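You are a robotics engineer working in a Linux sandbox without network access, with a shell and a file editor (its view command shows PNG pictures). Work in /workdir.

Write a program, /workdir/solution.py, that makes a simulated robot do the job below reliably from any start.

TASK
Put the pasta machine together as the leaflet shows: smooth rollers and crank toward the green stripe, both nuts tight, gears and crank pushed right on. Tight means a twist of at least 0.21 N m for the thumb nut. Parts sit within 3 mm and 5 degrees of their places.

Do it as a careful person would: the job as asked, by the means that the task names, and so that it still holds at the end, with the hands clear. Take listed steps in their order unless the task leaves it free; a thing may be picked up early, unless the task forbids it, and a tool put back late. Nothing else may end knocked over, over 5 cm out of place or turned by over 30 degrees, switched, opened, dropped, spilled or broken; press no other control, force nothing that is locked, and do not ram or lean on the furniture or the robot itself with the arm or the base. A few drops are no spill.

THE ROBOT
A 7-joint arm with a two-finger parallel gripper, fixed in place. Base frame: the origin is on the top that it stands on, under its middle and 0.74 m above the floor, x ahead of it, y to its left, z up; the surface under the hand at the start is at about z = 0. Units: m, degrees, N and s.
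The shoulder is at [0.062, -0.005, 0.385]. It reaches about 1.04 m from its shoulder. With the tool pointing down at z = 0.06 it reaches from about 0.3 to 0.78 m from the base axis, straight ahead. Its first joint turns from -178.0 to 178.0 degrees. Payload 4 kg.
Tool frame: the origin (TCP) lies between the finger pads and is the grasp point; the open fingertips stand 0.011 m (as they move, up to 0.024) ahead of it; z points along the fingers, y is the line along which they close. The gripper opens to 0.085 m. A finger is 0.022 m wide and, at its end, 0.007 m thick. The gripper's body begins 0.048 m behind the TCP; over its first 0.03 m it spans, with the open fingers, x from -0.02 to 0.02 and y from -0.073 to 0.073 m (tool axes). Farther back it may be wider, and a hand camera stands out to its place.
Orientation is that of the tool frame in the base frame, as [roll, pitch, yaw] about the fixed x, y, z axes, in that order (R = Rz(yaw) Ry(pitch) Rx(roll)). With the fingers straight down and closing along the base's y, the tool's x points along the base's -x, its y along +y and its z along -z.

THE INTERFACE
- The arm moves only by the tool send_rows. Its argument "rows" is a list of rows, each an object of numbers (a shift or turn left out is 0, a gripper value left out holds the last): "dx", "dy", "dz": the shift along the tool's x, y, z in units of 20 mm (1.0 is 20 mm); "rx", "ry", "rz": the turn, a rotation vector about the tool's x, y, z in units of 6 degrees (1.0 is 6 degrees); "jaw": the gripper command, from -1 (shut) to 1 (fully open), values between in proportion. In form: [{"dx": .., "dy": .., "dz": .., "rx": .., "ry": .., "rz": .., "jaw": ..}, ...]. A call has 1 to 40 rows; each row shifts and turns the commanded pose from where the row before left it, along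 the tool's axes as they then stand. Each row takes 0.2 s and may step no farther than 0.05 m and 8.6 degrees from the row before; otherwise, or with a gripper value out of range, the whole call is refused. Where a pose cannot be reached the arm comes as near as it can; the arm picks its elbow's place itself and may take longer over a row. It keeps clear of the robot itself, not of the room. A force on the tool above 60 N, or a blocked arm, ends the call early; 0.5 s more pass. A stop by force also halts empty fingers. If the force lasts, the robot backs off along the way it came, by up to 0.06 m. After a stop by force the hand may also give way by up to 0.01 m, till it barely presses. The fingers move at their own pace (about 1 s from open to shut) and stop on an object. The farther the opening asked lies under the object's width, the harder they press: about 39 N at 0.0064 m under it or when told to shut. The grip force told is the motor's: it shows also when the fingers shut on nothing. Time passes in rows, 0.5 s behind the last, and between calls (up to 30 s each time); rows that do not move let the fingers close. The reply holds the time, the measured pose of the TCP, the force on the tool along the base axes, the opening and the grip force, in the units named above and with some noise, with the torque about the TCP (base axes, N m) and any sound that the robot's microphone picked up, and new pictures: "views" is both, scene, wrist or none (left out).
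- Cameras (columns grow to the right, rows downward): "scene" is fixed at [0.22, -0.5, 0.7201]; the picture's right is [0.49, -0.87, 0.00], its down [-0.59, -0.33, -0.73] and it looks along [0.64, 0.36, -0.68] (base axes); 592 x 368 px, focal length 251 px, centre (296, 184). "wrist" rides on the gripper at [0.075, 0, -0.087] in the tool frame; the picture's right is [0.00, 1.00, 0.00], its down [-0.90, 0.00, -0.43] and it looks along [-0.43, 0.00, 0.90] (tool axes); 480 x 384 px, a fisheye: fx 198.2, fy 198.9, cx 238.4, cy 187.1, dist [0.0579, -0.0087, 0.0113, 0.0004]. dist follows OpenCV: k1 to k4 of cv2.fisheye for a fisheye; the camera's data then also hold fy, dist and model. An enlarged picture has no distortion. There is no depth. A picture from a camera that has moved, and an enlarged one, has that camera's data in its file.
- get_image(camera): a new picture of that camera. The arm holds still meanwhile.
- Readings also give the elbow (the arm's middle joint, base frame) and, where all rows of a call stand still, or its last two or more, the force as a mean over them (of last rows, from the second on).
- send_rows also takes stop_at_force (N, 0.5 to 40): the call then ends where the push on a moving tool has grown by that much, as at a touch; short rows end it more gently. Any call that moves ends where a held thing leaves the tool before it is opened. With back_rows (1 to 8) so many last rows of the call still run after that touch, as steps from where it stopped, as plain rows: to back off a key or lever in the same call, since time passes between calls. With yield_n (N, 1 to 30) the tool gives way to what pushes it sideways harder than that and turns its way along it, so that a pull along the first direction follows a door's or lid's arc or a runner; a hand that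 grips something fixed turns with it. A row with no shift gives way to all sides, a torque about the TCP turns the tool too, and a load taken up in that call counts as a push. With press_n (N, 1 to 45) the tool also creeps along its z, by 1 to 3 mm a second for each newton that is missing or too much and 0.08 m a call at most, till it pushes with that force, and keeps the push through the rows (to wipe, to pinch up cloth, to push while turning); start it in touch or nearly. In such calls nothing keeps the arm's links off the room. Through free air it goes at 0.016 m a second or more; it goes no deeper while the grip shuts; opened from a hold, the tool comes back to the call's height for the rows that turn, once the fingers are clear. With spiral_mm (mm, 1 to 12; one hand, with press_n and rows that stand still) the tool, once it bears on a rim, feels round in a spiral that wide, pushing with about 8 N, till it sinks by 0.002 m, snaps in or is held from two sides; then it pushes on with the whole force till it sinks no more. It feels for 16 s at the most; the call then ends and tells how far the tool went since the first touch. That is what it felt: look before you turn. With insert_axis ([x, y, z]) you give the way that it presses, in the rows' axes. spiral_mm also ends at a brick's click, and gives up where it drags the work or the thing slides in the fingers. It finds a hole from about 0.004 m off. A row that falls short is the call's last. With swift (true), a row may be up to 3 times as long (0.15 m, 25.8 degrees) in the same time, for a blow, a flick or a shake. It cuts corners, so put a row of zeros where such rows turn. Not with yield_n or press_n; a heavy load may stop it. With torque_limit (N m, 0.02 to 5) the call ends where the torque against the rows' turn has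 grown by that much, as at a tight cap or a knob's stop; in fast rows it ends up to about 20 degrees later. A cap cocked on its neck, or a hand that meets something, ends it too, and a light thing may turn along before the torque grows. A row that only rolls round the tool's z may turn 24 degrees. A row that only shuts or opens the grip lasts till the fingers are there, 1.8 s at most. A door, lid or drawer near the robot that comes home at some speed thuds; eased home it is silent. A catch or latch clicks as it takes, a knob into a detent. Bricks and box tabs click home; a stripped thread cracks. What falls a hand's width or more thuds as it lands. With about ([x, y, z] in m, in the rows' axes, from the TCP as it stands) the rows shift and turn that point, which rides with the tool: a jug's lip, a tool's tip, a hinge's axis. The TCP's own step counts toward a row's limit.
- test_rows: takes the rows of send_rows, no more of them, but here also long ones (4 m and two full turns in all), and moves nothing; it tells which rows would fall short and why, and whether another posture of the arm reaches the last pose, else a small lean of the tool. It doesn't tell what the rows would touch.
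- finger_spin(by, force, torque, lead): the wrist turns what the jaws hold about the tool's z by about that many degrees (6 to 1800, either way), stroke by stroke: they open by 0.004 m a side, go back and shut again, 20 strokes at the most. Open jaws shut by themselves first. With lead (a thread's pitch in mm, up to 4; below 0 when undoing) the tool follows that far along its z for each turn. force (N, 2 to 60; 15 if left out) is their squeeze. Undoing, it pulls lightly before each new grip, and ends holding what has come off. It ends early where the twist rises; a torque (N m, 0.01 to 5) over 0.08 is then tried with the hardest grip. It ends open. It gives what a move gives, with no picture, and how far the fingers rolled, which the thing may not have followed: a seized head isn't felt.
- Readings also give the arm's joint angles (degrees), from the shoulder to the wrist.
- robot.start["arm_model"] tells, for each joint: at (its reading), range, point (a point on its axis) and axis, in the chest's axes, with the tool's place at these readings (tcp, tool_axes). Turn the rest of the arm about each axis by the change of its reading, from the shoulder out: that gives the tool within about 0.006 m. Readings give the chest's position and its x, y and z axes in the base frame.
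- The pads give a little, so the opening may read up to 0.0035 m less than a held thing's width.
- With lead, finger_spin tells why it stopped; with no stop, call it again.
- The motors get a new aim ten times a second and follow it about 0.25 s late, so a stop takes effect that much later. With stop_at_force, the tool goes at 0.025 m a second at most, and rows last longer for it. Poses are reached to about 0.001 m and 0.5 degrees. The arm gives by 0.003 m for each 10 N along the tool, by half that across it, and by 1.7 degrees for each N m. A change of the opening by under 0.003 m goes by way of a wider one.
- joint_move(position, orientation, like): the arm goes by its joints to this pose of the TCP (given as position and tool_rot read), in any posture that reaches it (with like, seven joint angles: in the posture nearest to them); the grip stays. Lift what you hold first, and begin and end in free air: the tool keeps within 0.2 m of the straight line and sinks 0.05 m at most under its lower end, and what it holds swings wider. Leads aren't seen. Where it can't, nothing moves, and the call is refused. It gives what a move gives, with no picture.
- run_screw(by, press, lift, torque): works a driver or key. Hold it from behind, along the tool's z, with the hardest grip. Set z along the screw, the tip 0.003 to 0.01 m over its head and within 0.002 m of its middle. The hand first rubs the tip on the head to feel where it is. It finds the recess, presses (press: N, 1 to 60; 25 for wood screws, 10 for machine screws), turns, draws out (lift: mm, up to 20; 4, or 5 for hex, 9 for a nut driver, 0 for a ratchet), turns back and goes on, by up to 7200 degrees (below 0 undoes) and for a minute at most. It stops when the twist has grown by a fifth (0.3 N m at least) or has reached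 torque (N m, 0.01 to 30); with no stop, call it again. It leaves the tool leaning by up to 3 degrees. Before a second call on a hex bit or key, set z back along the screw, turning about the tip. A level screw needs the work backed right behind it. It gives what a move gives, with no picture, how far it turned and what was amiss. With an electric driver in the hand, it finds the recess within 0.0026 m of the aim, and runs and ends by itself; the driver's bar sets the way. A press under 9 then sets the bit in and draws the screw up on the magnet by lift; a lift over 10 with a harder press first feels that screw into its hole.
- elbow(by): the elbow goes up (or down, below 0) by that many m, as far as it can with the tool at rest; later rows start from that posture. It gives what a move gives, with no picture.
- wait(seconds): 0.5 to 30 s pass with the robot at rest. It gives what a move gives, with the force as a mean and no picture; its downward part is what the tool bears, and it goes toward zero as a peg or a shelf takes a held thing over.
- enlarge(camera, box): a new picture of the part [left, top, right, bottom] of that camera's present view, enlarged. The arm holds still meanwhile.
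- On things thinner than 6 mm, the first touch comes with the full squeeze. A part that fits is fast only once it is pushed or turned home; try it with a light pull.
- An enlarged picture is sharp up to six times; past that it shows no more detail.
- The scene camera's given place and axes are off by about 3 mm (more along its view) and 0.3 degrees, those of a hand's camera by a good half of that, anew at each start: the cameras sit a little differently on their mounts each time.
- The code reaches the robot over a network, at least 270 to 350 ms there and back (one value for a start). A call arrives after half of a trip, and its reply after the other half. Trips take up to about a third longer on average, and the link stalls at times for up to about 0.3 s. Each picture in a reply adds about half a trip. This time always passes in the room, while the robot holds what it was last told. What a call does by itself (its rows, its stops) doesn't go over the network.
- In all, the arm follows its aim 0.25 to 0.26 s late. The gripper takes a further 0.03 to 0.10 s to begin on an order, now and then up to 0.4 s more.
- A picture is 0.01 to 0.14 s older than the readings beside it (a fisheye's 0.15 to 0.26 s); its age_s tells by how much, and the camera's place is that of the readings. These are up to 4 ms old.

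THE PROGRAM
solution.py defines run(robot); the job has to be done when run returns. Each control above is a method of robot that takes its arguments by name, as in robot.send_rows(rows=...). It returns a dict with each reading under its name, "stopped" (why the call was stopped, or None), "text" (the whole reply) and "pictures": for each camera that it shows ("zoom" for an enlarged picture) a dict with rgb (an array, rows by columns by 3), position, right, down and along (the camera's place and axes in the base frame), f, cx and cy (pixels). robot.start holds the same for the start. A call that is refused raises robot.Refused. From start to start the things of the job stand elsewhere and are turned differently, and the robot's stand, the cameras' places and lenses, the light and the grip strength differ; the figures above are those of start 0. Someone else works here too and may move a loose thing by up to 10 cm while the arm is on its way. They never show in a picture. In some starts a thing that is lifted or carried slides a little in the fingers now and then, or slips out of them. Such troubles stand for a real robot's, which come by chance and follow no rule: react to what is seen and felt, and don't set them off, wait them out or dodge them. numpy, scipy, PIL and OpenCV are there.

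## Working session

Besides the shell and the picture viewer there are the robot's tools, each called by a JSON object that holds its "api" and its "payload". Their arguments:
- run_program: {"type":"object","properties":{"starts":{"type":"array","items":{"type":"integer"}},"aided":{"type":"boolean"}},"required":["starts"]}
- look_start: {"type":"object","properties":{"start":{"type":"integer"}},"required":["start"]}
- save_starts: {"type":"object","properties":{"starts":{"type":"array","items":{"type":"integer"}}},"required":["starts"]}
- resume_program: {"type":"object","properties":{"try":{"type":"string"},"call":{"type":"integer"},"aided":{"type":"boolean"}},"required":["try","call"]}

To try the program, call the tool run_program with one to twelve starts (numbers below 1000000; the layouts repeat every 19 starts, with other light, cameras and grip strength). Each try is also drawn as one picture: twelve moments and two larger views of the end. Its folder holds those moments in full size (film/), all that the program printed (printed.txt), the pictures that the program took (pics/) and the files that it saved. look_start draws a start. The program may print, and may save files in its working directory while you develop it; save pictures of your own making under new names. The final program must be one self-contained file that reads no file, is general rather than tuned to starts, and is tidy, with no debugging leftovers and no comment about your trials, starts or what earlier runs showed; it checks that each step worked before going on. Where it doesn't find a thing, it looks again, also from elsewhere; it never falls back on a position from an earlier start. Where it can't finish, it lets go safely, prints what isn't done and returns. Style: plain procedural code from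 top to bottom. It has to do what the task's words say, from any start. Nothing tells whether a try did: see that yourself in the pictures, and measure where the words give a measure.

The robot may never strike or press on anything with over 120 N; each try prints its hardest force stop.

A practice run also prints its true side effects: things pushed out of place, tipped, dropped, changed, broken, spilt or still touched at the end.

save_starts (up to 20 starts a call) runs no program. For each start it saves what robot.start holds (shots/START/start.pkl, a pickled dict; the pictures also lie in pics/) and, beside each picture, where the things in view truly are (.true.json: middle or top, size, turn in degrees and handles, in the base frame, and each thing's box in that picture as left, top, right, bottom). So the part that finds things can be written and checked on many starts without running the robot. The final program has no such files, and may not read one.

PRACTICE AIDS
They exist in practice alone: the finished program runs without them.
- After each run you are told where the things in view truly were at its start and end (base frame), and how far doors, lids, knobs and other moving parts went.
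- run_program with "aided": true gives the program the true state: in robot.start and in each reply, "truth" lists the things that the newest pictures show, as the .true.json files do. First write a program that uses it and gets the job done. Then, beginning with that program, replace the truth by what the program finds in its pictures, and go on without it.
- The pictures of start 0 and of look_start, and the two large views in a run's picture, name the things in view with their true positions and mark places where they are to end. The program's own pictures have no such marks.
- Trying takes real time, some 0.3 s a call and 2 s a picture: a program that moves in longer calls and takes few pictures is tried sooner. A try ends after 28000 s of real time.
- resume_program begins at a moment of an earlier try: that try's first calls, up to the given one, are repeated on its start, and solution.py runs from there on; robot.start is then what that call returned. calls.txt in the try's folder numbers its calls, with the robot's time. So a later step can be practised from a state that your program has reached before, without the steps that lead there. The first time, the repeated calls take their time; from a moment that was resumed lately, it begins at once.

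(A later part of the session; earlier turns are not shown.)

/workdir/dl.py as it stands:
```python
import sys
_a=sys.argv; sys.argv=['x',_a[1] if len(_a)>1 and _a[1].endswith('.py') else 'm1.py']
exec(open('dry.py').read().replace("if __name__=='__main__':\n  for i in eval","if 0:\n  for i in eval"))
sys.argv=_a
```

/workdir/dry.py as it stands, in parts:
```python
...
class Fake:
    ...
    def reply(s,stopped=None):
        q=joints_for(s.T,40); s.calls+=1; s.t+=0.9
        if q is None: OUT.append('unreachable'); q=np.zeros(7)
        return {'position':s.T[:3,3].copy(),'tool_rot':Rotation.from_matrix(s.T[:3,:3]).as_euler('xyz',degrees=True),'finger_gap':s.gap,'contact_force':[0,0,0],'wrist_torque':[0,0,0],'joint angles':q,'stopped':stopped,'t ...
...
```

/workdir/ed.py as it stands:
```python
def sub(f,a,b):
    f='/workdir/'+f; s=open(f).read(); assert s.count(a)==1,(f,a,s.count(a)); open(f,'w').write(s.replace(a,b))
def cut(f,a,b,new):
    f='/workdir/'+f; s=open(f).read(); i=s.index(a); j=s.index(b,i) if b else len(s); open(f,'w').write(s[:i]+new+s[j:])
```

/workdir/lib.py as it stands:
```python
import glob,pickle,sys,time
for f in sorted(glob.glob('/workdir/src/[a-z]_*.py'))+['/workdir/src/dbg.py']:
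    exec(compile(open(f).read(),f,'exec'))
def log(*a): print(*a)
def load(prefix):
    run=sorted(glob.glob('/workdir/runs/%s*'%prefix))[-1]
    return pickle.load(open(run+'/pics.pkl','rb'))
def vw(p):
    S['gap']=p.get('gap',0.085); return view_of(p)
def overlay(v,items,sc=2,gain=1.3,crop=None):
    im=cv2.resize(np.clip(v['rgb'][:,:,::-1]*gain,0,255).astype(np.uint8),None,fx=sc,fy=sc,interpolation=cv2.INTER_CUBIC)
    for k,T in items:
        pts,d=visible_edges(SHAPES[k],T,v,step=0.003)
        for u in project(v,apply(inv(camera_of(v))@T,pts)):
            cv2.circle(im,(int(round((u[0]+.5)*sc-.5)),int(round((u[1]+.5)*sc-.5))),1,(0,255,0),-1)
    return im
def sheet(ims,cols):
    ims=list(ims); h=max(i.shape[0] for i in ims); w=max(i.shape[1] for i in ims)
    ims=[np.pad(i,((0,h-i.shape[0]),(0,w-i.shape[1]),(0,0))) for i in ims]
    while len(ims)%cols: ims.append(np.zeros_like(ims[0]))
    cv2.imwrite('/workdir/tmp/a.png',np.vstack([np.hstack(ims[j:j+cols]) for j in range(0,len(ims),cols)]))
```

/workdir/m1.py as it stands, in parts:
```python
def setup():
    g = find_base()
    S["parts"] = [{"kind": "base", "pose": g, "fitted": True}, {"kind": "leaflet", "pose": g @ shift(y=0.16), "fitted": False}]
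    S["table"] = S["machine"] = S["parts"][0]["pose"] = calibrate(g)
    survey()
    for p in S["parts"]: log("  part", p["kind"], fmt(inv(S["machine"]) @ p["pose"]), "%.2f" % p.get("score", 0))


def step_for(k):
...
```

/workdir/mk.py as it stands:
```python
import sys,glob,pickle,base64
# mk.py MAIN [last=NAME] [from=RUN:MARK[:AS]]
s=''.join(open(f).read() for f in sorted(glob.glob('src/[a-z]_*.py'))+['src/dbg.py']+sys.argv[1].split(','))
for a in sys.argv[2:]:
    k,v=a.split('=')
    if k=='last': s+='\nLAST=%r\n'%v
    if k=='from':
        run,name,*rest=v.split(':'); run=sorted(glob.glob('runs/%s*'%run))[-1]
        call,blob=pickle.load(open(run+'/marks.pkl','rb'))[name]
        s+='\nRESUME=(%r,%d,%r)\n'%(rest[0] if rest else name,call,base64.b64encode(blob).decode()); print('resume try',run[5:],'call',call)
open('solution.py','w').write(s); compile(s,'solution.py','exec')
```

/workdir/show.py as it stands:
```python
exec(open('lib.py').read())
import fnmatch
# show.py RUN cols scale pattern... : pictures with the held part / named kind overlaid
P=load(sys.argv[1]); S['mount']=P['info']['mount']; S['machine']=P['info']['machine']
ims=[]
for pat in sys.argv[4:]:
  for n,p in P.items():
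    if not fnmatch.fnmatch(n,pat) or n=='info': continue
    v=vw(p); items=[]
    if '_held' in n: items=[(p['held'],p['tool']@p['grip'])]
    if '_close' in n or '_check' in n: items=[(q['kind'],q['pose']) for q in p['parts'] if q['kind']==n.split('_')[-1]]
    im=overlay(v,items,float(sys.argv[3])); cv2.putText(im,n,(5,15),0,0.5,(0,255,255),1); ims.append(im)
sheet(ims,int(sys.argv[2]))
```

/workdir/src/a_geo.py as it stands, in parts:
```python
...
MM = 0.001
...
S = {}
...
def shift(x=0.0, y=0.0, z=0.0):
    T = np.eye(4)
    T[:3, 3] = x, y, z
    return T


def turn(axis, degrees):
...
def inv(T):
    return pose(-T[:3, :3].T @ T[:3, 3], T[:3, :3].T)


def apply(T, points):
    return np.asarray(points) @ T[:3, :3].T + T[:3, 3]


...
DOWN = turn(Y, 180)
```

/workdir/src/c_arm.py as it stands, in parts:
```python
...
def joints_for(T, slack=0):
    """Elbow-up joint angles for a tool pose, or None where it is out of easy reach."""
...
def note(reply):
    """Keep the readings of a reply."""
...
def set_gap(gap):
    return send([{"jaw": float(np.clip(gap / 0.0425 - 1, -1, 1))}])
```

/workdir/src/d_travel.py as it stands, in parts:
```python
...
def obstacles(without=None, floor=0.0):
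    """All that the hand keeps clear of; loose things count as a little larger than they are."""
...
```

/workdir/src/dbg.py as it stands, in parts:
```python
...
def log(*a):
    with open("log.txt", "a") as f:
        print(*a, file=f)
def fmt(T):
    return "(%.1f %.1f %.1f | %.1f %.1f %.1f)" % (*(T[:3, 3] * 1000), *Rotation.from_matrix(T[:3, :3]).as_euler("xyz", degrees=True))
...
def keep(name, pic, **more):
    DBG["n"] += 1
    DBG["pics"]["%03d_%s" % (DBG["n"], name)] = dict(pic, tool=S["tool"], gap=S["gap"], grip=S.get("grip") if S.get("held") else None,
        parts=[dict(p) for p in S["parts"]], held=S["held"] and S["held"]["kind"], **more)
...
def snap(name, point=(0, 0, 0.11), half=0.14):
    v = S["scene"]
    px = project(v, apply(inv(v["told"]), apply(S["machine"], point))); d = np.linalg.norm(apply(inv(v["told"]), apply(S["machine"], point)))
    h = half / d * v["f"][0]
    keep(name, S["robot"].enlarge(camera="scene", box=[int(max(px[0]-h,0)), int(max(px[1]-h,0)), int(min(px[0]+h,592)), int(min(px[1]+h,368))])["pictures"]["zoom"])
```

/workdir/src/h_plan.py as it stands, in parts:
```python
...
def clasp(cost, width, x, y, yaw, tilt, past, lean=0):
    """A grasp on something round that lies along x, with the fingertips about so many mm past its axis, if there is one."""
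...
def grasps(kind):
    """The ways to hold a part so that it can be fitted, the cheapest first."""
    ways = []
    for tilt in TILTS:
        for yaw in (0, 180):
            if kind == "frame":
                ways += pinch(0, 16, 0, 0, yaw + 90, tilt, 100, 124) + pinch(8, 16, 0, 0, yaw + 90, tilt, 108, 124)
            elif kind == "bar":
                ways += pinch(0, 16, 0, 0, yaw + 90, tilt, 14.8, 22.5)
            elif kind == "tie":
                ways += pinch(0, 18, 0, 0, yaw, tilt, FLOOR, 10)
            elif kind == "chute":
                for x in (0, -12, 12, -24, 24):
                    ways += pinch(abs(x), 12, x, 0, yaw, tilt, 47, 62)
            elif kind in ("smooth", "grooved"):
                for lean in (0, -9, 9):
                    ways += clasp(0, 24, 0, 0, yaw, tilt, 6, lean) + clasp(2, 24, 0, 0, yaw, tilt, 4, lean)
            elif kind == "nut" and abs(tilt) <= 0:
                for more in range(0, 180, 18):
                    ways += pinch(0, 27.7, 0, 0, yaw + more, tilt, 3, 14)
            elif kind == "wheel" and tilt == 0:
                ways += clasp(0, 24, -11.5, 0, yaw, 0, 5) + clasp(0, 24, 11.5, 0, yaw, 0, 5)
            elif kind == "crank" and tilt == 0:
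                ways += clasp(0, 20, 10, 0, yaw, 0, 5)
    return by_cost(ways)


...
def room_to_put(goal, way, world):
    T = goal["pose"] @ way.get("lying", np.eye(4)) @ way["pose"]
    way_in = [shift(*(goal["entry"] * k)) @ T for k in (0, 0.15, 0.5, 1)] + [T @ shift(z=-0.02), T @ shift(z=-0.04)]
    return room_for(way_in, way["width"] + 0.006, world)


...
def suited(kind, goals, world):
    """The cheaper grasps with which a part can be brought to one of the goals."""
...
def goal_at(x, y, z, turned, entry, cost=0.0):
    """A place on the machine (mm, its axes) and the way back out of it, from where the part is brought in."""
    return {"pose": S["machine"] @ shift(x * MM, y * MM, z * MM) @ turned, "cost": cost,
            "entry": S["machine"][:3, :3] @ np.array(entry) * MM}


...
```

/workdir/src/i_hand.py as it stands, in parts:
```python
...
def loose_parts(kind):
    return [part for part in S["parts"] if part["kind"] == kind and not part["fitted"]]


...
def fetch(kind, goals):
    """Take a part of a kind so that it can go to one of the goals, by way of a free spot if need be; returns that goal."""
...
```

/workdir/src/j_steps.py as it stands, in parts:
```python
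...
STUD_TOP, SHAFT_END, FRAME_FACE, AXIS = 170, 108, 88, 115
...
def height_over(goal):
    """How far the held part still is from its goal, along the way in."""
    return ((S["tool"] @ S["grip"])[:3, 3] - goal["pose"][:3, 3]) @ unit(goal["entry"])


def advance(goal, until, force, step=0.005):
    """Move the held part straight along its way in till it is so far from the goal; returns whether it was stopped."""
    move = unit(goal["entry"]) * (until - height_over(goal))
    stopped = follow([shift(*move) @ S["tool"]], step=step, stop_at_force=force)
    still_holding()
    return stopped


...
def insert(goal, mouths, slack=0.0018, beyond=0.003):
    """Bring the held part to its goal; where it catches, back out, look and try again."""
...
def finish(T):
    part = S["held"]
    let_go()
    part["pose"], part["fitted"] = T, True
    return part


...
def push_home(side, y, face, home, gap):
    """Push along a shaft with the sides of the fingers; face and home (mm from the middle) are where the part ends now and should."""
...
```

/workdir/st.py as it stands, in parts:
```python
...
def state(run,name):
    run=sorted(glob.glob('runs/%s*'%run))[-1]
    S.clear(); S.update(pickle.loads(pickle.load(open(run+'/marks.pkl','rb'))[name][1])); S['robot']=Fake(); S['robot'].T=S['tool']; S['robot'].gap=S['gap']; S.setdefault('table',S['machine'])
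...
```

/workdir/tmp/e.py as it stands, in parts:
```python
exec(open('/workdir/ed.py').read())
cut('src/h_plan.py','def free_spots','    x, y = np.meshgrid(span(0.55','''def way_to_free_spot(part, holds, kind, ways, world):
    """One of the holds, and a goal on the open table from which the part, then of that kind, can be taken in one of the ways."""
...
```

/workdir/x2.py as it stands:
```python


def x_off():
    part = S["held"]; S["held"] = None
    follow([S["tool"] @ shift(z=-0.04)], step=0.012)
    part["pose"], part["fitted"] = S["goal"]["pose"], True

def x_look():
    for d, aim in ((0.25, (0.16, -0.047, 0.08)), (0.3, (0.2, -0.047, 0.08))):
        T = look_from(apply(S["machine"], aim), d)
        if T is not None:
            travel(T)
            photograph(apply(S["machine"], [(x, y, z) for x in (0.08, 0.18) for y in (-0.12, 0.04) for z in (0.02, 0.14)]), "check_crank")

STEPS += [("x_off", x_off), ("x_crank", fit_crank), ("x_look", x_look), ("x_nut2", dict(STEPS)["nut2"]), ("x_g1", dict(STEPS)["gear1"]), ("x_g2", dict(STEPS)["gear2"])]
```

```bash
cd /workdir; cat > tmp/t.py <<'EOF'
exec(open('st.py').read())
VERB=True
state('015','x_crank')
for p in S['parts']: print(p['kind'],fmt(inv(S['machine'])@p['pose']),p['fitted'])
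goals = [goal_at(SHAFT_END - depth, -47, AXIS, turn(X, roll) @ shift(z=-0.01), (depth + 10, 0, 0), abs(roll - 22) / 5 - 3 * depth)
             for roll in (16, 22, 28, 34) for depth in (12, 17)]
p=loose_parts('crank')[0]; world=obstacles(p)
print(len(suited('crank',goals,world)))
for g in goals:
    for w in grasps('crank'):
        T=g['pose']@w['pose']
        way_in = [shift(*(g["entry"] * k)) @ T for k in (0, 0.15, 0.5, 1)] + [T @ shift(z=-0.02), T @ shift(z=-0.04)]
        print(fmt(inv(S['machine'])@g['pose']),fmt(w['pose']@DOWN),room_to_put(g,w,world),[None if joints_for(U,40) is None else np.round(joints_for(U,40)).astype(int).tolist() for U in way_in[::3]+way_in[-1:]])
EOF
python3 tmp/t.py 2>&1 | cut -c1-260
```

```text
base (0.0 0.0 0.0 | 0.0 0.0 0.0) True
frame (-80.0 0.0 10.0 | 0.0 0.0 0.0) True
chute (0.0 0.0 10.0 | 0.0 0.0 0.0) True
frame (80.0 0.0 10.0 | 0.0 0.0 0.0) True
leaflet (-24.0 208.0 0.0 | 0.0 0.0 4.0) False
gear (7.4 -162.4 0.0 | 0.0 0.0 0.0) False
gear (-138.2 -184.1 0.0 | 0.0 0.0 0.0) False
gear (-71.9 -198.6 0.0 | 0.0 0.0 0.0) False
gear (93.4 -173.0 0.0 | 0.0 0.0 0.0) False
nut (-80.0 0.0 153.0 | 0.0 0.0 0.0) True
nut (150.6 -193.4 0.0 | 0.0 0.0 0.0) False
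smooth (0.0 -47.0 103.0 | 0.0 0.0 0.0) True
tie (0.0 0.0 143.0 | 0.0 0.0 180.0) True
grooved (0.0 40.1 108.2 | 35.0 0.0 180.0) True
grooved (0.0 17.9 103.7 | 20.0 0.0 180.0) True
smooth (0.0 -31.8 114.1 | -55.0 0.0 0.0) True
bar (-80.0 0.0 120.5 | 0.0 0.0 0.0) True
crank (232.1 53.8 0.0 | 0.0 0.0 -89.9) False
bar (80.0 0.0 120.5 | 0.0 0.0 0.0) True
0
(96.0 -44.2 105.4 | 16.0 0.0 0.0) (10.0 0.0 29.5 | 0.0 -0.0 0.0) -0.002109833627732537 [[42, 37, 0, 119, 21, 36, -60], [44, 36, 0, 122, 21, 34, -62], [43, 33, 0, 117, 17, 43, -57]]
(96.0 -44.2 105.4 | 16.0 0.0 0.0) (10.0 -0.0 29.5 | 0.0 -0.0 180.0) -0.002109833627732537 [[42, 37, 0, 119, 21, 36, 120], [44, 36, 0, 122, 21, 34, 118], [43, 33, 0, 117, 17, 43, 123]]
(91.0 -44.2 105.4 | 16.0 0.0 0.0) (10.0 0.0 29.5 | 0.0 -0.0 0.0) -0.0021098336277325337 [[41, 38, 0, 119, 21, 36, -59], [44, 36, 0, 122, 21, 34, -62], [42, 33, 0, 116, 17, 43, -56]]
(91.0 -44.2 105.4 | 16.0 0.0 0.0) (10.0 -0.0 29.5 | 0.0 -0.0 180.0) -0.0021098336277325337 [[41, 38, 0, 119, 21, 36, 121], [44, 36, 0, 122, 21, 34, 118], [42, 33, 0, 116, 17, 43, 124]]
(96.0 -43.3 105.7 | 22.0 0.0 0.0) (10.0 0.0 29.5 | 0.0 -0.0 0.0) 0.0006299514481487621 [[45, 40, 0, 115, 23, 43, -64], [47, 39, 0, 118, 23, 41, -67], [47, 36, 0, 112, 20, 50, -62]]
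(96.0 -43.3 105.7 | 22.0 0.0 0.0) (10.0 -0.0 29.5 | 0.0 -0.0 180.0) 0.0006299514481487604 [[45, 40, 0, 115, 23, 43, 116], [47, 39, 0, 118, 23, 41, 113], [47, 36, 0, 112, 20, 50, 118]]
(91.0 -43.3 105.7 | 22.0 0.0 0.0) (10.0 0.0 29.5 | 0.0 -0.0 0.0) 0.0006299514481487691 [[45, 40, 0, 115, 23, 43, -64], [47, 39, 0, 118, 23, 41, -67], [46, 36, 0, 112, 20, 50, -61]]
(91.0 -43.3 105.7 | 22.0 0.0 0.0) (10.0 -0.0 29.5 | 0.0 -0.0 180.0) 0.0006299514481487673 [[45, 40, 0, 115, 23, 43, 116], [47, 39, 0, 118, 23, 41, 113], [46, 36, 0, 112, 20, 50, 119]]
(96.0 -42.3 106.2 | 28.0 0.0 0.0) (10.0 0.0 29.5 | 0.0 -0.0 0.0) 0.0004328572180026368 [[48, 44, 0, 111, 24, 50, -68], [50, 43, 0, 114, 24, 48, -70], [50, 40, 0, 108, 21, 56, -65]]
(96.0 -42.3 106.2 | 28.0 0.0 0.0) (10.0 -0.0 29.5 | 0.0 -0.0 180.0) 0.00043285721800263074 [[48, 44, 0, 111, 24, 50, 112], [50, 43, 0, 114, 24, 48, 110], [50, 40, 0, 108, 21, 56, 115]]
(91.0 -42.3 106.2 | 28.0 0.0 0.0) (10.0 0.0 29.5 | 0.0 -0.0 0.0) 0.0004328572180026403 [[48, 44, 0, 110, 25, 50, -67], [50, 43, 0, 114, 24, 48, -70], [49, 40, 0, 107, 22, 56, -65]]
(91.0 -42.3 106.2 | 28.0 0.0 0.0) (10.0 -0.0 29.5 | 0.0 -0.0 180.0) 0.0004328572180026377 [[48, 44, 0, 110, 25, 50, 113], [50, 43, 0, 114, 24, 48, 110], [49, 40, 0, 107, 22, 56, 115]]
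(96.0 -41.4 106.7 | 34.0 0.0 0.0) (10.0 0.0 29.5 | 0.0 -0.0 0.0) 0.00040454195497813 [[51, 47, 0, 107, 25, 56, -70], [53, 46, 0, 109, 24, 55, -72], [52, 44, 0, 103, 23, 63, -68]]
(96.0 -41.4 106.7 | 34.0 0.0 0.0) (10.0 -0.0 29.5 | 0.0 -0.0 180.0) 0.00040454195497813 [[51, 47, 0, 107, 25, 56, 110], [53, 46, 0, 109, 24, 55, 108], [52, 44, 0, 103, 23, 63, 112]]
(91.0 -41.4 106.7 | 34.0 0.0 0.0) (10.0 0.0 29.5 | 0.0 -0.0 0.0) 0.0004045419549781335 [[50, 48, 0, 106, 26, 57, -70], [53, 46, 0, 109, 24, 55, -72], [52, 45, 0, 102, 23, 63, -68]]
(91.0 -41.4 106.7 | 34.0 0.0 0.0) (10.0 -0.0 29.5 | 0.0 -0.0 180.0) 0.0004045419549781335 [[50, 48, 0, 106, 26, 57, 110], [53, 46, 0, 109, 24, 55, 108], [52, 45, 0, 102, 23, 63, 112]]
```

```bash
cd /workdir; python3 - <<'EOF'
exec(open('/workdir/ed.py').read())
sub('x2.py','''S["goal"]["pose"], True
''','''S["goal"]["pose"], True
    for p in S["parts"]:
        if p["kind"] in ("smooth", "grooved"):
            p["pose"] = S["machine"] @ shift(0, round(apply(inv(S["machine"]) @ p["pose"], (0, 0, 0.012))[1], 3), 0.103)
''')
sub('tmp/t.py',"for p in S['parts']: print(p['kind'],fmt(inv(S['machine'])@p['pose']),p['fitted'])",'''for p in S["parts"]:
        if p["kind"] in ("smooth", "grooved"):
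            p["pose"] = S["machine"] @ shift(0, round(apply(inv(S["machine"]) @ p["pose"], (0, 0, 0.012))[1], 3), 0.103)''')
EOF
python3 tmp/t.py 2>&1 | cut -c1-110 | awk 'NR%2==0'; python3 mk.py m1.py,x2.py from=012_start13:end:x_off last=x_look
```

```text
(96.0 -44.2 105.4 | 16.0 0.0 0.0) (10.0 0.0 29.5 | 0.0 -0.0 0.0) 0.00048709307784473247 [[42, 37, 0, 119, 21, 
(91.0 -44.2 105.4 | 16.0 0.0 0.0) (10.0 0.0 29.5 | 0.0 -0.0 0.0) 0.0004870930778447394 [[41, 38, 0, 119, 21, 3
(96.0 -43.3 105.7 | 22.0 0.0 0.0) (10.0 0.0 29.5 | 0.0 -0.0 0.0) 0.0007063032286270818 [[45, 40, 0, 115, 23, 4
(91.0 -43.3 105.7 | 22.0 0.0 0.0) (10.0 0.0 29.5 | 0.0 -0.0 0.0) 0.0007063032286270888 [[45, 40, 0, 115, 23, 4
(96.0 -42.3 106.2 | 28.0 0.0 0.0) (10.0 0.0 29.5 | 0.0 -0.0 0.0) 0.0016554923773854828 [[48, 44, 0, 111, 24, 5
(91.0 -42.3 106.2 | 28.0 0.0 0.0) (10.0 0.0 29.5 | 0.0 -0.0 0.0) 0.0016554923773854898 [[48, 44, 0, 110, 25, 5
(96.0 -41.4 106.7 | 34.0 0.0 0.0) (10.0 0.0 29.5 | 0.0 -0.0 0.0) 0.003755280612982982 [[51, 47, 0, 107, 25, 56
(91.0 -41.4 106.7 | 34.0 0.0 0.0) (10.0 0.0 29.5 | 0.0 -0.0 0.0) 0.00199999999999996 [[50, 48, 0, 106, 26, 57,
resume try 012_start13 call 319
```

{"api": "resume_program", "payload": {"try": "012_start13", "call": 319, "aided": true}}

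```text
start 13: the program ran to its end; ended at 968 s after 44 calls; force stops 0; side effects: none; picture: runs/016_start13/film.png
truly, at the start (base frame, m): side frame middle [0.624, 0.069, 0.062], turned -178.0 degrees; bearing bar middle [0.707, 0.15, 0.011], turned 176.0 degrees; side frame middle [0.271, 0.082, 0.062], turned -178.0 degrees; bearing bar middle [0.501, -0.033, 0.011], turned 113.0 degrees; pasta chute middle [0.806, -0.028, 0.031], turned -57.0 degrees; smooth roller middle [0.753, 0.311, 0.012], turned 94.0 degrees; roller gear middle [0.522, 0.314, 0.007], turned 170.0 degrees; smooth roller middle [0.716, 0.25, 0.012], turned 92.0 degrees; roller gear middle [0.588, 0.299, 0.007], turned -177.0 degrees; grooved roller middle [0.133, 0.306, 0.012], turned 90.0 degrees; roller gear middle [0.442, 0.277, 0.007], turned -179.0 degrees; grooved roller middle [0.19, 0.245, 0.012], turned 92.0 degrees; roller gear middle [0.357, 0.288, 0.007], turned 176.0 degrees; tie bar middle [0.467, 0.233, 0.005], turned 178.0 degrees; roller crank middle [0.182, 0.1, 0.01], turned 179.0 degrees; thumb nut middle [0.621, 0.17, 0.007], turned 99.0 degrees
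truly, at the end (base frame, m): side frame middle [0.53, 0.115, 0.072], turned -180.0 degrees; bearing bar middle [0.37, 0.115, 0.132], turned 2.0 degrees; side frame middle [0.37, 0.115, 0.072], turned 180.0 degrees; bearing bar middle [0.53, 0.116, 0.132], turned 0.0 degrees; pasta chute middle [0.449, 0.115, 0.041], turned -180.0 degrees; smooth roller middle [0.449, 0.138, 0.115], turned 90.0 degrees; roller gear middle [0.522, 0.314, 0.007], turned 170.0 degrees; smooth roller middle [0.451, 0.162, 0.115], turned 90.0 degrees; roller gear middle [0.588, 0.299, 0.007], turned -177.0 degrees; grooved roller middle [0.451, 0.069, 0.115], turned 90.0 degrees; roller gear middle [0.442, 0.277, 0.007], turned -179.0 degrees; grooved roller middle [0.451, 0.093, 0.115], turned 90.0 degrees; roller gear middle [0.357, 0.288, 0.007], turned 176.0 degrees; tie bar middle [0.451, 0.115, 0.148], turned 180.0 degrees; roller crank middle [0.319, 0.158, 0.074], turned -18.0 degrees; thumb nut middle [0.53, 0.115, 0.16], turned 95.0 degrees
TROUBLE x_crank Trouble('it did not go right on')
```

```bash
cd /workdir; cut -c1-220 runs/016_start13/log.txt | head -90; python3 show.py 016 4 1 '*crank*'
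```

```text
    #319 t878 (-79.5 -0.5 180.5 | 0.1 1.2 -62.6) F [ 0.4 -0.6  0. ] M [-0.03  0.    0.  ] g41.9/0 q 27 39 19 97 -15 46 -64 4.54 times; it has an f, cx and cy of its own
== MARK x_off call 319 real 1
    #320 t880 (-79.3 -1.6 220.9 | 0.1 1.2 -62.6) F [-0.9  0.4  0.2] M [-0.02  0.01  0.  ] g41.9/0 q 28 36 20 95 -13 51 -65
== MARK x_crank call 321 real 4
    #322 t884 (205.3 -124.7 293.1 | -0.0 0.2 -30.4) F [-0.1 -0.4  0.4] M [ 0.02 -0.03  0.  ] g41.9/0 q 60 8 9 122 -1 51 -81
   still crank 0.71
plan crank (231.6 53.2 0.0 | 0.0 0.0 -89.7) None
stage crank ('(12.8 -0.0 28.3 | 0.0 -30.0 180.0)', '(-258.4 112.3 0.0 | 0.0 0.0 -90.0)')
    #324 t888 (205.2 -124.7 293.0 | -0.0 0.2 -30.4) F [ 0.1 -0.5  0.9] M [ 0.01  0.01 -0.01] g28.1/0 q 60 8 9 121 -1 51 -81
    #325 t894 (233.1 9.6 80.5 | -0.1 -29.9 90.5) F [ 0.3  0.3 -0.3] M [-0.02 -0.03  0.02] g28.1/0 q 54 49 -7 134 42 31 -11
  close crank (-0.8 2.1 0.0 | 0.0 0.0 -1.8) 0.53
    #327 t898 (232.5 42.3 27.4 | -0.3 -30.1 88.4) F [0.6 0.3 0.4] M [-0.   -0.01  0.01] g28.1/0 q 58 60 5 136 50 16 -18
    #328 t899 (232.4 42.0 27.5 | -0.3 -30.1 88.4) F [-0.1 -0.1 -0.5] M [0.01 0.01 0.  ] g19.9/22 q 58 59 5 136 50 16 -18
    #329 t901 (232.7 41.7 52.8 | -0.2 -30.1 88.3) F [ 0.2  0.7 -0.2] M [0.02 0.08 0.  ] g19.9/22 q 55 54 1 137 48 20 -15
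    #330 t908 (-258.2 100.7 57.0 | -0.0 -30.0 90.1) F [-0.1  0.  -0.6] M [ 0.02 -0.    0.02] g19.9/22 q 13 75 -6 48 37 70 59
  held crank (-1.1 -0.0 0.9 | 0.0 0.4 -0.0) 0.64
    #332 t911 (-257.8 100.4 31.5 | -0.1 -30.0 90.1) F [0.3 0.5 0. ] M [0.01 0.04 0.02] g19.9/22 q 13 78 -5 47 37 68 58
    #333 t913 (-258.6 100.6 27.2 | -0.2 -30.1 89.8) F [ 0.2  0.7 -0.2] M [-0.01 -0.03 -0.02] g19.9/22 q 13 78 -5 46 37 69 58 stopped in row 6: FORCE
    #334 t915 (-258.6 100.7 27.2 | -0.2 -30.1 89.8) F [-0.2  0.4  0. ] M [-0.01  0.   -0.01] g27.9/0 q 13 78 -5 46 37 69 58
    #335 t916 (-258.1 79.9 62.5 | -0.2 -30.1 89.8) F [-0.4  0.2 -0.9] M [-0.01 -0.01  0.01] g27.9/0 q 14 76 -6 45 36 73 58
    #336 t920 (-185.7 137.3 293.1 | 0.3 0.1 60.0) F [-1.3 -0.3 -0.1] M [-0.01  0.03 -0.03] g27.9/0 q -11 42 -17 67 12 72 54
   still crank 0.71
plan crank (-258.5 112.8 0.0 | 0.0 0.0 -89.6) ('(10.0 -0.0 29.5 | 0.0 -0.0 180.0)', '(91.0 -42.3 106.2 | 28.0 0.0 0.0)')
    #338 t922 (-185.7 137.2 292.8 | 0.3 0.1 60.0) F [-0.2 -0.1  0.5] M [0.   0.01 0.02] g27.9/0 q -11 42 -17 67 12 72 54
    #339 t925 (-257.7 104.3 88.3 | 0.0 -0.2 90.3) F [-0.3 -0.1  0.5] M [ 0.01 -0.   -0.02] g27.9/0 q -7 67 -20 56 21 60 78
  close crank (0.6 -0.6 0.0 | 0.0 0.0 0.1) 0.52
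    #341 t929 (-258.9 101.5 29.5 | -0.2 0.3 90.3) F [ 0.6 -0.2  0. ] M [-0.01 -0.02 -0.01] g27.9/0 q -6 72 -19 55 22 56 78
    #342 t930 (-259.0 101.5 29.9 | -0.2 0.3 90.3) F [-0.4 -0.6 -0.5] M [0.01 0.01 0.  ] g20.0/22 q -6 72 -19 55 22 56 78
    #343 t932 (-259.4 101.8 55.1 | -0.1 0.3 90.3) F [ 0.1  0.7 -0.9] M [ 0.    0.04 -0.01] g20.0/22 q -6 70 -19 56 21 58 78
    #344 t938 (130.2 -55.6 131.0 | -28.1 0.5 179.7) F [ 0.1 -0.3 -0.4] M [-0.01  0.01 -0.01] g20.0/22 q 28 49 -34 113 46 62 87
  held crank (-1.5 0.0 0.6 | 0.0 -0.1 -0.0) 0.69
  SLID
    #346 t940 (129.4 -57.0 132.0 | -28.1 0.5 179.7) F [ 0.7 -0.2 -0.5] M [-0.01  0.03  0.04] g20.0/21 q 28 49 -34 112 46 62 87
    #347 t942 (129.2 -56.9 133.0 | -27.9 0.0 179.7) F [ 0.4 -0.2  0. ] M [-0.03  0.04 -0.01] g20.0/22 q 28 49 -34 113 46 61 87
    #348 t943 (123.9 -57.0 132.7 | -27.9 -0.0 179.6) F [-0.6  0.1 -0.3] M [-0.05  0.02 -0.03] g20.0/22 q 27 49 -34 112 46 62 88
    #349 t945 (116.6 -56.6 132.9 | -27.9 0.1 179.6) F [-0.3  0.2 -0.6] M [-0.01 -0.01  0.  ] g20.0/22 q 27 49 -33 111 46 62 89
    #350 t946 (106.2 -57.0 132.8 | -27.8 0.0 179.6) F [ 1.   0.5 -0.8] M [-0.03 -0.01  0.  ] g20.0/22 q 26 49 -33 110 46 63 90
    #351 t948 (101.7 -57.0 133.0 | -27.9 0.1 179.7) F [ 0.6  1.1 -1.7] M [-0.02 -0.02 -0.02] g20.0/22 q 26 50 -33 109 46 63 91
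  in -1.1 False
  seat crank (-1.1 -0.0 0.3 | -0.1 0.2 -0.2)
    #353 t950 (101.5 -57.3 133.3 | -27.8 -0.0 -179.8) F [ 0.5  0.7 -0.4] M [-0.   -0.01  0.  ] g26.0/0 q 26 49 -33 110 47 63 91
    #354 t952 (101.0 -75.9 168.6 | -27.8 -0.0 -179.8) F [-0.1 -0.5 -0.2] M [ 0.02 -0.03  0.05] g26.0/0 q 26 46 -36 106 43 69 94
    #356 t954 (101.0 -75.6 168.1 | -27.9 -0.0 -179.8) F [-0.2 -0.3  0.3] M [ 0.03 -0.02  0.  ] g12.1/0 q 26 46 -36 106 43 68 94
    #357 t956 (101.0 -75.7 168.1 | -27.9 0.0 -179.9) F [-0.1 -1.  -0.5] M [0.01 0.02 0.01] g12.1/0 q 41 41 -12 107 29 60 108 short: row 1
    #358 t958 (134.2 -47.6 163.5 | 0.0 0.0 179.6) F [-0.4  0.2  0.5] M [ 0.02  0.03 -0.06] g12.1/0 q 16 28 -22 131 24 25 122
    #359 t960 (134.8 -46.8 141.6 | -0.1 0.1 -179.9) F [0.6 0.3 3.1] M [-0.02  0.   -0.01] g12.9/0 q 19 31 -18 132 28 20 120 stopped in row 7: FORCE
    #360 t962 (133.7 -46.4 142.8 | -0.1 0.1 -180.0) F [ 0.8 -0.9  6.7] M [ 0.03 -0.    0.01] g10.0/4 q 18 31 -18 132 28 20 120 stopped in row 4: FORCE
  pushed to 122.67740708252924
    #361 t964 (133.1 -46.7 142.0 | -0.2 0.0 -179.8) F [1.8 1.4 9.9] M [0.04 0.03 0.  ] g10.6/14 q 18 31 -18 132 28 20 120 stopped in row 4: FORCE
  pushed to 122.0765756876981
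    #362 t966 (132.4 -46.6 140.7 | -0.1 -0.1 -179.8) F [ 0.3 -0.3  4.2] M [0.   0.02 0.  ] g13.2/2 q 18 32 -18 132 28 20 120 stopped in row 5: FORCE
  pushed to 121.37685629469163
    #363 t968 (134.3 -46.9 172.2 | 0.3 0.1 179.8) F [-0.4 -0.5 -0.5] M [-0.01 -0.05  0.01] g11.6/0 q 13 27 -24 131 24 26 123
TROUBLE Traceback (most recent call last):
  File "solution.py", line 1741, in run
    step()
    ~~~~^^
  File "solution.py", line 1642, in fit_crank
    push_home(1, -47, SHAFT_END - depth / MM + 28, FRAME_FACE + 28, 0.012)
    ~~~~~~~~~^^^^^^^^^^^^^^^^^^^^^^^^^^^^^^^^^^^^^^^^^^^^^^^^^^^^^^^^^^^^^
  File "solution.py", line 1619, in push_home
    raise Trouble("it did not go right on")
<run_path>.Trouble: it did not go right on
```

View /workdir/tmp/a.png

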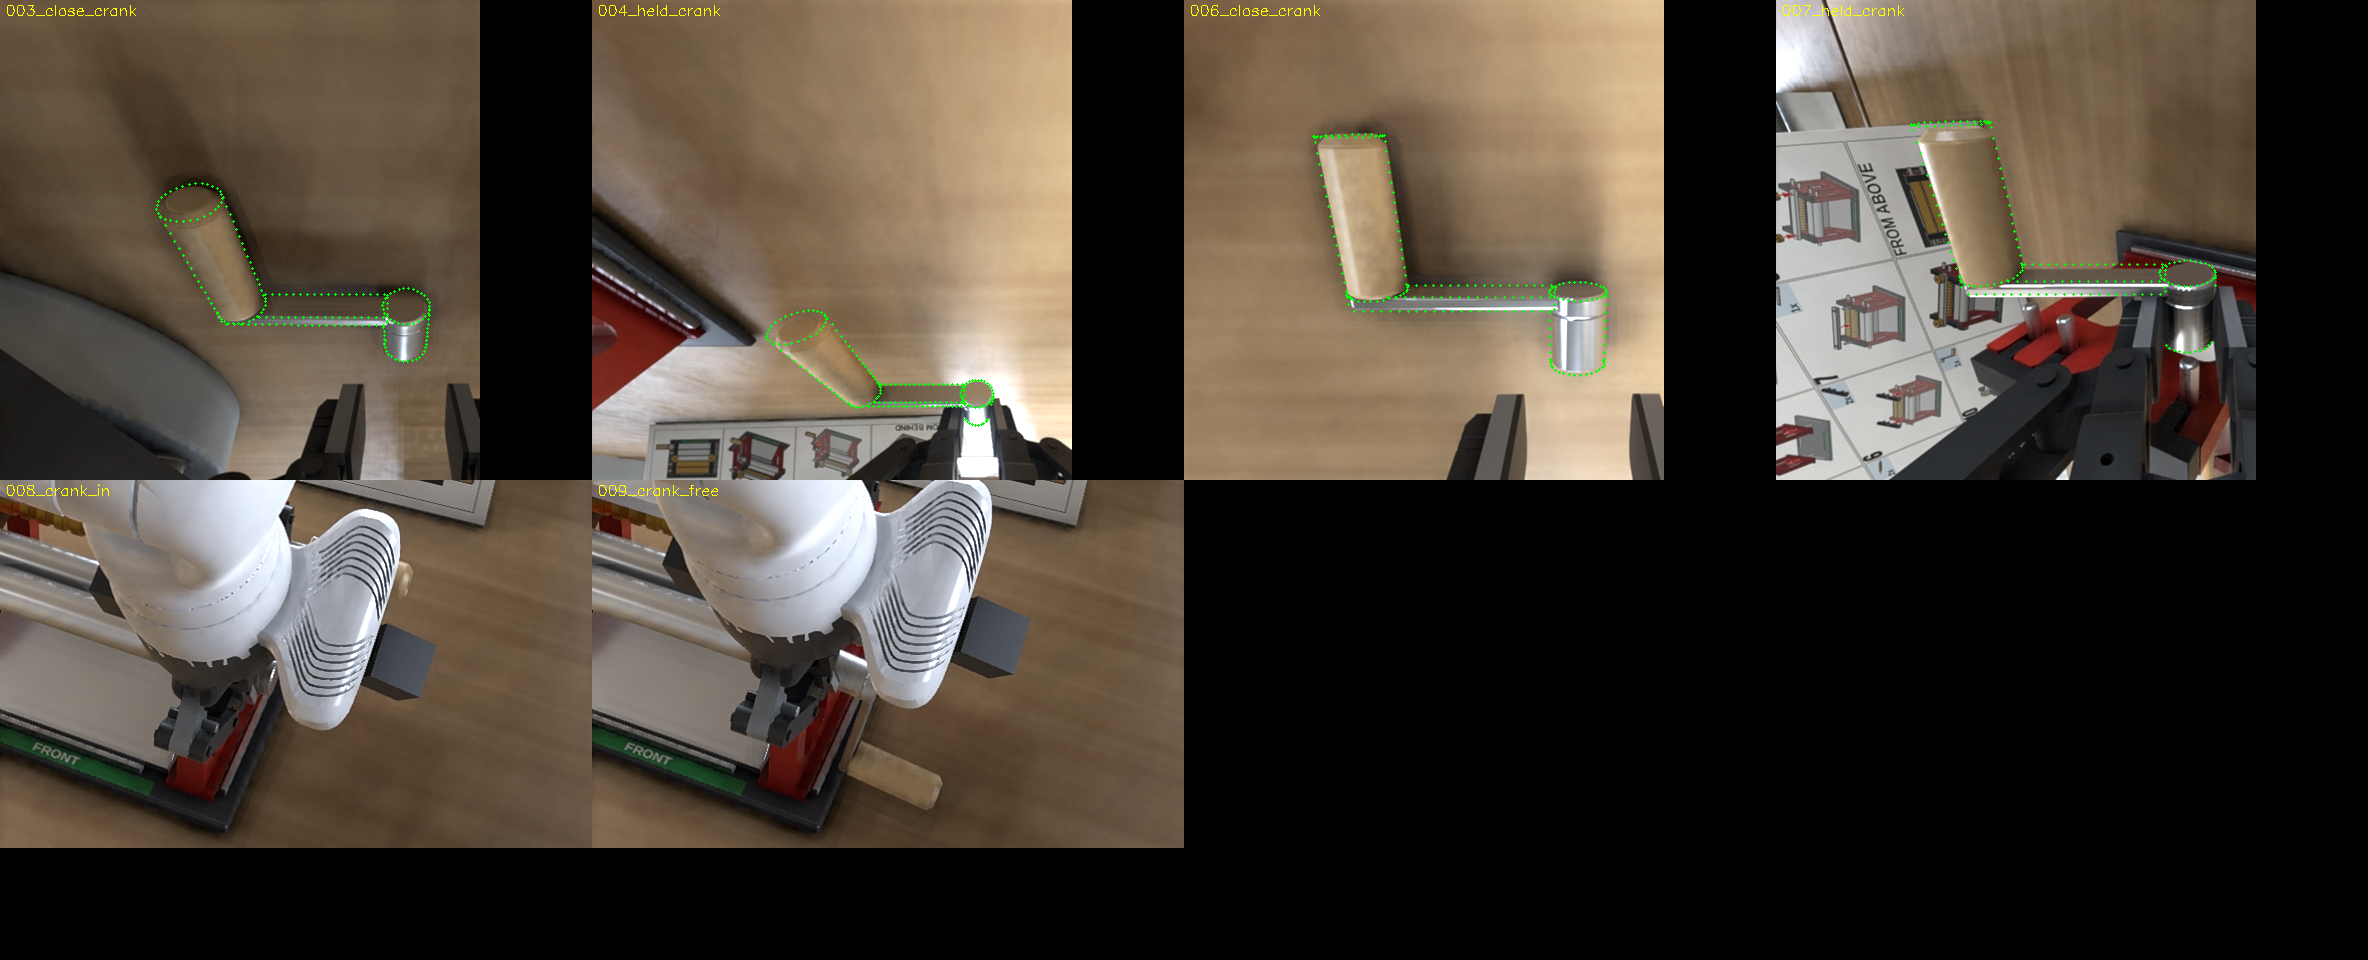

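```bash
cd /workdir; python3 - <<'EOF'
exec(open('/workdir/ed.py').read())
sub('src/dbg.py','''    keep(name, S["robot"].enlarge(camera="scene", box=[int(max(px[0]-h,0)), int(max(px[1]-h,0)), int(min(px[0]+h,592)), int(min(px[1]+h,368))])["pictures"]["zoom"])''',
'''    reply = S["robot"].enlarge(camera="scene", box=[int(max(px[0]-h,0)), int(max(px[1]-h,0)), int(min(px[0]+h,592)), int(min(px[1]+h,368))])
    keep(name, reply["pictures"]["zoom"], truth=reply.get("truth"))
    if "crank" in name: log("   truth", [t for t in (reply.get("truth") or []) if "crank" in str(t)])''')
sub('src/h_plan.py','clasp(0, 20, 10, 0, yaw, 0, 5)','clasp(0, 20, 10.5, 0, yaw, 0, 5)')
EOF
cat >> x2.py <<'EOF'

def x_crank2():
    goals = [goal_at(SHAFT_END - depth, -47, AXIS, turn(X, roll) @ shift(z=-0.01), (depth + 10, 0, 0), abs(roll - 22) / 5 - 3 * depth)
             for roll in (16, 22, 28, 34) for depth in (12, 17)]
    goal = fetch("crank", goals)
    depth = np.linalg.norm(goal["entry"]) - 0.01
    insert(goal, [depth, 0], 0.003, 0.002)
    for f in (4, 8, 11):
        advance(goal, -0.008, f, 0.001)
        log("over", f, height_over(goal))
    snap("crank_in", (0.12, -0.03, 0.1), 0.1)
    set_gap(0.024)
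    snap("crank_open", (0.12, -0.03, 0.1), 0.1)
    note(S["robot"].wait(seconds=3))
    snap("crank_open", (0.12, -0.03, 0.1), 0.1)
    hanging = turn(X, -90) @ shift(z=-0.01)
    part = finish(S["machine"] @ shift(0.088, -0.047, AXIS * MM) @ hanging)
    snap("crank_free", (0.12, -0.03, 0.1), 0.1)
    x_look()
    snap("crank_free", (0.12, -0.03, 0.1), 0.1)
    push_home(1, -47, 128, FRAME_FACE + 28, 0.012)
    x_look()
    snap("crank_free", (0.12, -0.03, 0.1), 0.1)
STEPS = [(n, x_crank2 if n == "x_crank" else f) for n, f in STEPS]
EOF
python3 mk.py m1.py,x2.py from=012_start13:end:x_off last=x_crank
```

```text
resume try 012_start13 call 319
```

{"api": "resume_program", "payload": {"try": "012_start13", "call": 319, "aided": true}}

```text
start 13: the program ran to its end; ended at 992 s after 59 calls; force stops 0; side effects: none; picture: runs/017_start13/film.png
truly, at the start (base frame, m): side frame middle [0.624, 0.069, 0.062], turned -178.0 degrees; bearing bar middle [0.707, 0.15, 0.011], turned 176.0 degrees; side frame middle [0.271, 0.082, 0.062], turned -178.0 degrees; bearing bar middle [0.501, -0.033, 0.011], turned 113.0 degrees; pasta chute middle [0.806, -0.028, 0.031], turned -57.0 degrees; smooth roller middle [0.753, 0.311, 0.012], turned 94.0 degrees; roller gear middle [0.522, 0.314, 0.007], turned 170.0 degrees; smooth roller middle [0.716, 0.25, 0.012], turned 92.0 degrees; roller gear middle [0.588, 0.299, 0.007], turned -177.0 degrees; grooved roller middle [0.133, 0.306, 0.012], turned 90.0 degrees; roller gear middle [0.442, 0.277, 0.007], turned -179.0 degrees; grooved roller middle [0.19, 0.245, 0.012], turned 92.0 degrees; roller gear middle [0.357, 0.288, 0.007], turned 176.0 degrees; tie bar middle [0.467, 0.233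, 0.005], turned 178.0 degrees; roller crank middle [0.182, 0.1, 0.01], turned 179.0 degrees; thumb nut middle [0.621, 0.17, 0.007], turned 99.0 degrees
truly, at the end (base frame, m): side frame middle [0.53, 0.115, 0.072], turned 180.0 degrees; bearing bar middle [0.371, 0.116, 0.132], turned -2.0 degrees; side frame middle [0.371, 0.116, 0.072], turned 179.0 degrees; bearing bar middle [0.53, 0.116, 0.132], turned 0.0 degrees; pasta chute middle [0.45, 0.115, 0.041], turned 180.0 degrees; smooth roller middle [0.451, 0.138, 0.115], turned 90.0 degrees; roller gear middle [0.522, 0.314, 0.007], turned 170.0 degrees; smooth roller middle [0.451, 0.163, 0.115], turned 90.0 degrees; roller gear middle [0.588, 0.299, 0.007], turned -177.0 degrees; grooved roller middle [0.451, 0.069, 0.115], turned 90.0 degrees; roller gear middle [0.442, 0.277, 0.007], turned -179.0 degrees; grooved roller middle [0.451, 0.094, 0.115], turned 90.0 degrees; roller gear middle [0.357, 0.288, 0.007], turned 176.0 degrees; tie bar middle [0.451, 0.115, 0.148], turned 180.0 degrees; roller crank middle [0.333, 0.156, 0.024], turned 131.0 degrees; thumb nut middle [0.53, 0.115, 0.16], turned 95.0 degrees
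```

```bash
cd /workdir; cut -c1-250 runs/017_start13/log.txt | tail -48; python3 show.py 017 4 0.8 '*crank_[iof]*' '*check*'
```

```text
    #336 t916 (-258.4 79.9 62.2 | -0.1 -30.0 90.0) F [-1.2 -0.3 -0.3] M [0.   0.03 0.  ] g27.7/0 q 14 76 -6 46 36 72 59
    #337 t920 (-184.8 139.1 292.7 | 0.2 0.1 59.7) F [-0.  -0.4 -0.2] M [-0.01 -0.01  0.01] g27.7/0 q -11 42 -17 67 12 72 54
   still crank 0.73
plan crank (-259.0 113.0 0.0 | 0.0 0.0 -89.8) ('(10.5 0.0 29.5 | 0.0 -0.0 0.0)', '(91.0 -42.3 106.2 | 28.0 0.0 0.0)')
    #339 t922 (-184.8 139.0 292.6 | 0.2 0.1 59.7) F [-1.1  0.1  0. ] M [0.01 0.02 0.01] g27.7/0 q -11 42 -17 67 12 72 54
    #340 t927 (-258.8 102.8 90.5 | 0.1 0.3 -89.6) F [-1.2 -0.1  0.2] M [ 0.02 -0.03 -0.02] g27.7/0 q 9 66 18 57 -19 60 -80
  close crank (-0.8 -0.9 0.0 | 0.0 0.0 0.2) 0.52
    #342 t931 (-260.8 102.4 29.1 | -0.2 -0.3 -89.7) F [0.3 0.2 0.1] M [-0.   -0.05  0.04] g27.7/0 q 8 71 17 56 -20 55 -80
    #343 t933 (-260.9 102.4 29.4 | -0.2 -0.3 -89.7) F [-0.7  0.1 -0.6] M [ 0.01 -0.01 -0.04] g19.7/22 q 8 71 17 56 -20 55 -80
    #344 t934 (-260.3 103.6 54.1 | -0.2 -0.3 -89.7) F [ 0.8 -0.2 -0.6] M [0.02 0.01 0.01] g19.7/22 q 8 69 18 57 -20 57 -80
    #345 t941 (129.6 -57.2 132.3 | 28.1 -0.5 -0.3) F [-0.  -0.2 -0.2] M [ 0.01  0.04 -0.02] g19.7/21 q 55 43 7 114 18 47 -64
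  held crank (-1.4 0.0 2.1 | 0.0 0.1 -0.0) 0.72
  SLID
    #347 t943 (127.7 -57.7 133.0 | 28.1 -0.5 -0.3) F [ 1.  -0.5 -0.8] M [-0.01  0.01  0.03] g19.7/22 q 55 43 7 113 18 48 -64
    #348 t944 (121.3 -57.6 132.6 | 28.1 -0.6 -0.3) F [ 0.7  0.4 -1.4] M [-0.05  0.01  0.01] g19.7/22 q 54 43 7 112 18 48 -63
    #349 t946 (112.5 -56.7 132.1 | 28.0 -0.3 -0.3) F [-0.9  0.2 -1.1] M [-0.06 -0.01 -0.01] g19.7/22 q 53 44 7 112 18 48 -63
    #350 t947 (104.7 -57.4 132.1 | 27.9 -0.1 -0.3) F [ 1.1  1.1 -0.8] M [-0.02 -0.03 -0.01] g19.7/22 q 53 44 7 111 19 48 -62
    #351 t949 (98.9 -57.4 132.2 | 27.9 -0.2 -0.3) F [ 3.3 -0.  -0.3] M [-0.01 -0.01 -0.06] g19.7/22 q 52 44 7 110 19 49 -61
  in -1.4 False
  seat crank (-1.4 -0.6 -1.1 | -0.1 0.0 -0.2)
    #352 t952 (97.3 -57.2 132.2 | 27.9 -0.1 -0.3) F [ 1.4  0.7 -1. ] M [-0.03  0.   -0.01] g19.7/22 q 52 44 7 110 19 49 -61 stopped in row 6: FORCE
over 4 -0.0030763232530694636
    #353 t954 (97.2 -56.9 132.3 | 28.0 -0.4 -0.5) F [ 0.6 -0.  -0.6] M [-0.01  0.01  0.  ] g19.7/22 q 52 44 7 110 18 49 -61 stopped in row 5: FORCE
over 8 -0.0029796746109322166
    #354 t956 (97.1 -57.0 132.2 | 28.1 -0.9 -0.3) F [ 9.3 -1.2 -0.6] M [-0.08 -0.03 -0.2 ] g19.7/21 q 51 44 7 109 18 49 -60
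over 11 -0.0028950329273028314
   truth [{'name': 'roller crank', 'centre': [0.324, 0.132, 0.132], 'size': [0.09, 0.02, 0.078], 'yaw': -89.0, 'tilt': 89, 'foot_top_z': [0.101, 0.162]}]
    #356 t958 (97.3 -57.0 132.1 | 28.0 -0.8 -0.4) F [ 2.2  0.2 -0.2] M [-0.04  0.02 -0.02] g23.8/0 q 51 44 7 109 18 49 -60
   truth [{'name': 'roller crank', 'centre': [0.325, 0.163, 0.048], 'size': [0.09, 0.02, 0.078], 'yaw': 91.0, 'tilt': 101, 'foot_top_z': [-0.004, 0.1]}]
    #358 t962 (97.3 -57.0 132.1 | 28.0 -0.8 -0.4) F [-0.  -0.7  0.5] M [-0.02  0.   -0.03] g23.8/0 q 51 44 7 109 18 49 -60
   truth [{'name': 'roller crank', 'centre': [0.333, 0.156, 0.024], 'size': [0.09, 0.02, 0.078], 'yaw': 130.0, 'tilt': 90, 'foot_top_z': [-0.003, 0.051]}]
    #360 t965 (97.3 -57.2 132.0 | 28.0 -0.8 -0.4) F [-0.4  0.2  0.5] M [ 0.02  0.03 -0.06] g25.5/0 q 51 44 7 109 18 49 -60
    #361 t966 (92.4 -76.0 167.4 | 27.7 -0.3 -0.1) F [0.  0.7 0.1] M [ 0.02 -0.04  0.01] g25.5/0 q 52 41 6 106 17 56 -59
   truth [{'name': 'roller crank', 'centre': [0.333, 0.156, 0.024], 'size': [0.09, 0.02, 0.078], 'yaw': 131.0, 'tilt': 90, 'foot_top_z': [-0.003, 0.051]}]
    #363 t970 (232.4 -66.5 242.7 | 0.4 0.2 -15.1) F [-0.7 -0.3  0.8] M [ 0.01 -0.01  0.01] g25.5/0 q 50 7 1 136 0 37 -64
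    #365 t972 (271.7 -65.8 294.0 | -0.1 -0.1 -15.2) F [0.2 0.7 0. ] M [-0.03 -0.01  0.03] g25.5/0 q 53 -4 -3 133 0 50 -71
   truth [{'name': 'roller crank', 'centre': [0.333, 0.156, 0.024], 'size': [0.09, 0.02, 0.078], 'yaw': 131.0, 'tilt': 90, 'foot_top_z': [-0.003, 0.051]}]
    #368 t975 (271.7 -65.8 294.0 | -0.1 -0.1 -15.1) F [ 0.2 -0.1 -0.7] M [ 0.02 -0.    0.01] g11.7/0 q 53 -4 -3 133 0 50 -71
    #369 t977 (142.6 -46.9 162.4 | 0.1 -0.1 -0.6) F [ 0.2  0.2 -1. ] M [ 0.01  0.01 -0.03] g11.7/0 q 33 26 0 133 0 22 -33
    #370 t980 (144.1 -48.1 131.5 | -0.0 0.2 0.3) F [0.3 0.6 0.7] M [-0.02  0.01  0.  ] g11.7/0 q 34 31 0 135 0 14 -33
    #371 t984 (123.4 -46.5 133.4 | -0.0 0.1 -0.2) F [ 0.3 -0.2  0.5] M [ 0.    0.   -0.01] g11.7/0 q 31 32 0 132 0 17 -31
  pushed to 112.37716895244088
    #372 t986 (142.7 -46.0 173.0 | 0.1 -0.1 0.3) F [ 1.1 -0.5 -0.2] M [ 0.03 -0.03  0.02] g11.7/0 q 33 24 0 133 0 24 -32
    #373 t988 (233.0 -28.5 241.6 | -0.4 -0.1 14.4) F [ 0.5  0.7 -0.3] M [-0.03 -0.03 -0.02] g11.7/0 q 37 4 -5 140 0 36 -27
    #375 t990 (272.6 -27.6 293.1 | 0.1 0.0 14.9) F [ 0.1 -0.7  0.1] M [-0.02  0.03  0.  ] g11.7/0 q 40 -8 -9 137 -1 51 -33
   truth [{'name': 'roller crank', 'centre': [0.333, 0.156, 0.024], 'size': [0.09, 0.02, 0.078], 'yaw': 131.0, 'tilt': 90, 'foot_top_z': [-0.003, 0.051]}]
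   truth [{'name': 'roller crank', 'centre': [0.333, 0.156, 0.024], 'size': [0.09, 0.02, 0.078], 'yaw': 131.0, 'tilt': 90, 'foot_top_z': [-0.003, 0.051]}]
== MARK end call 378 real 163
```

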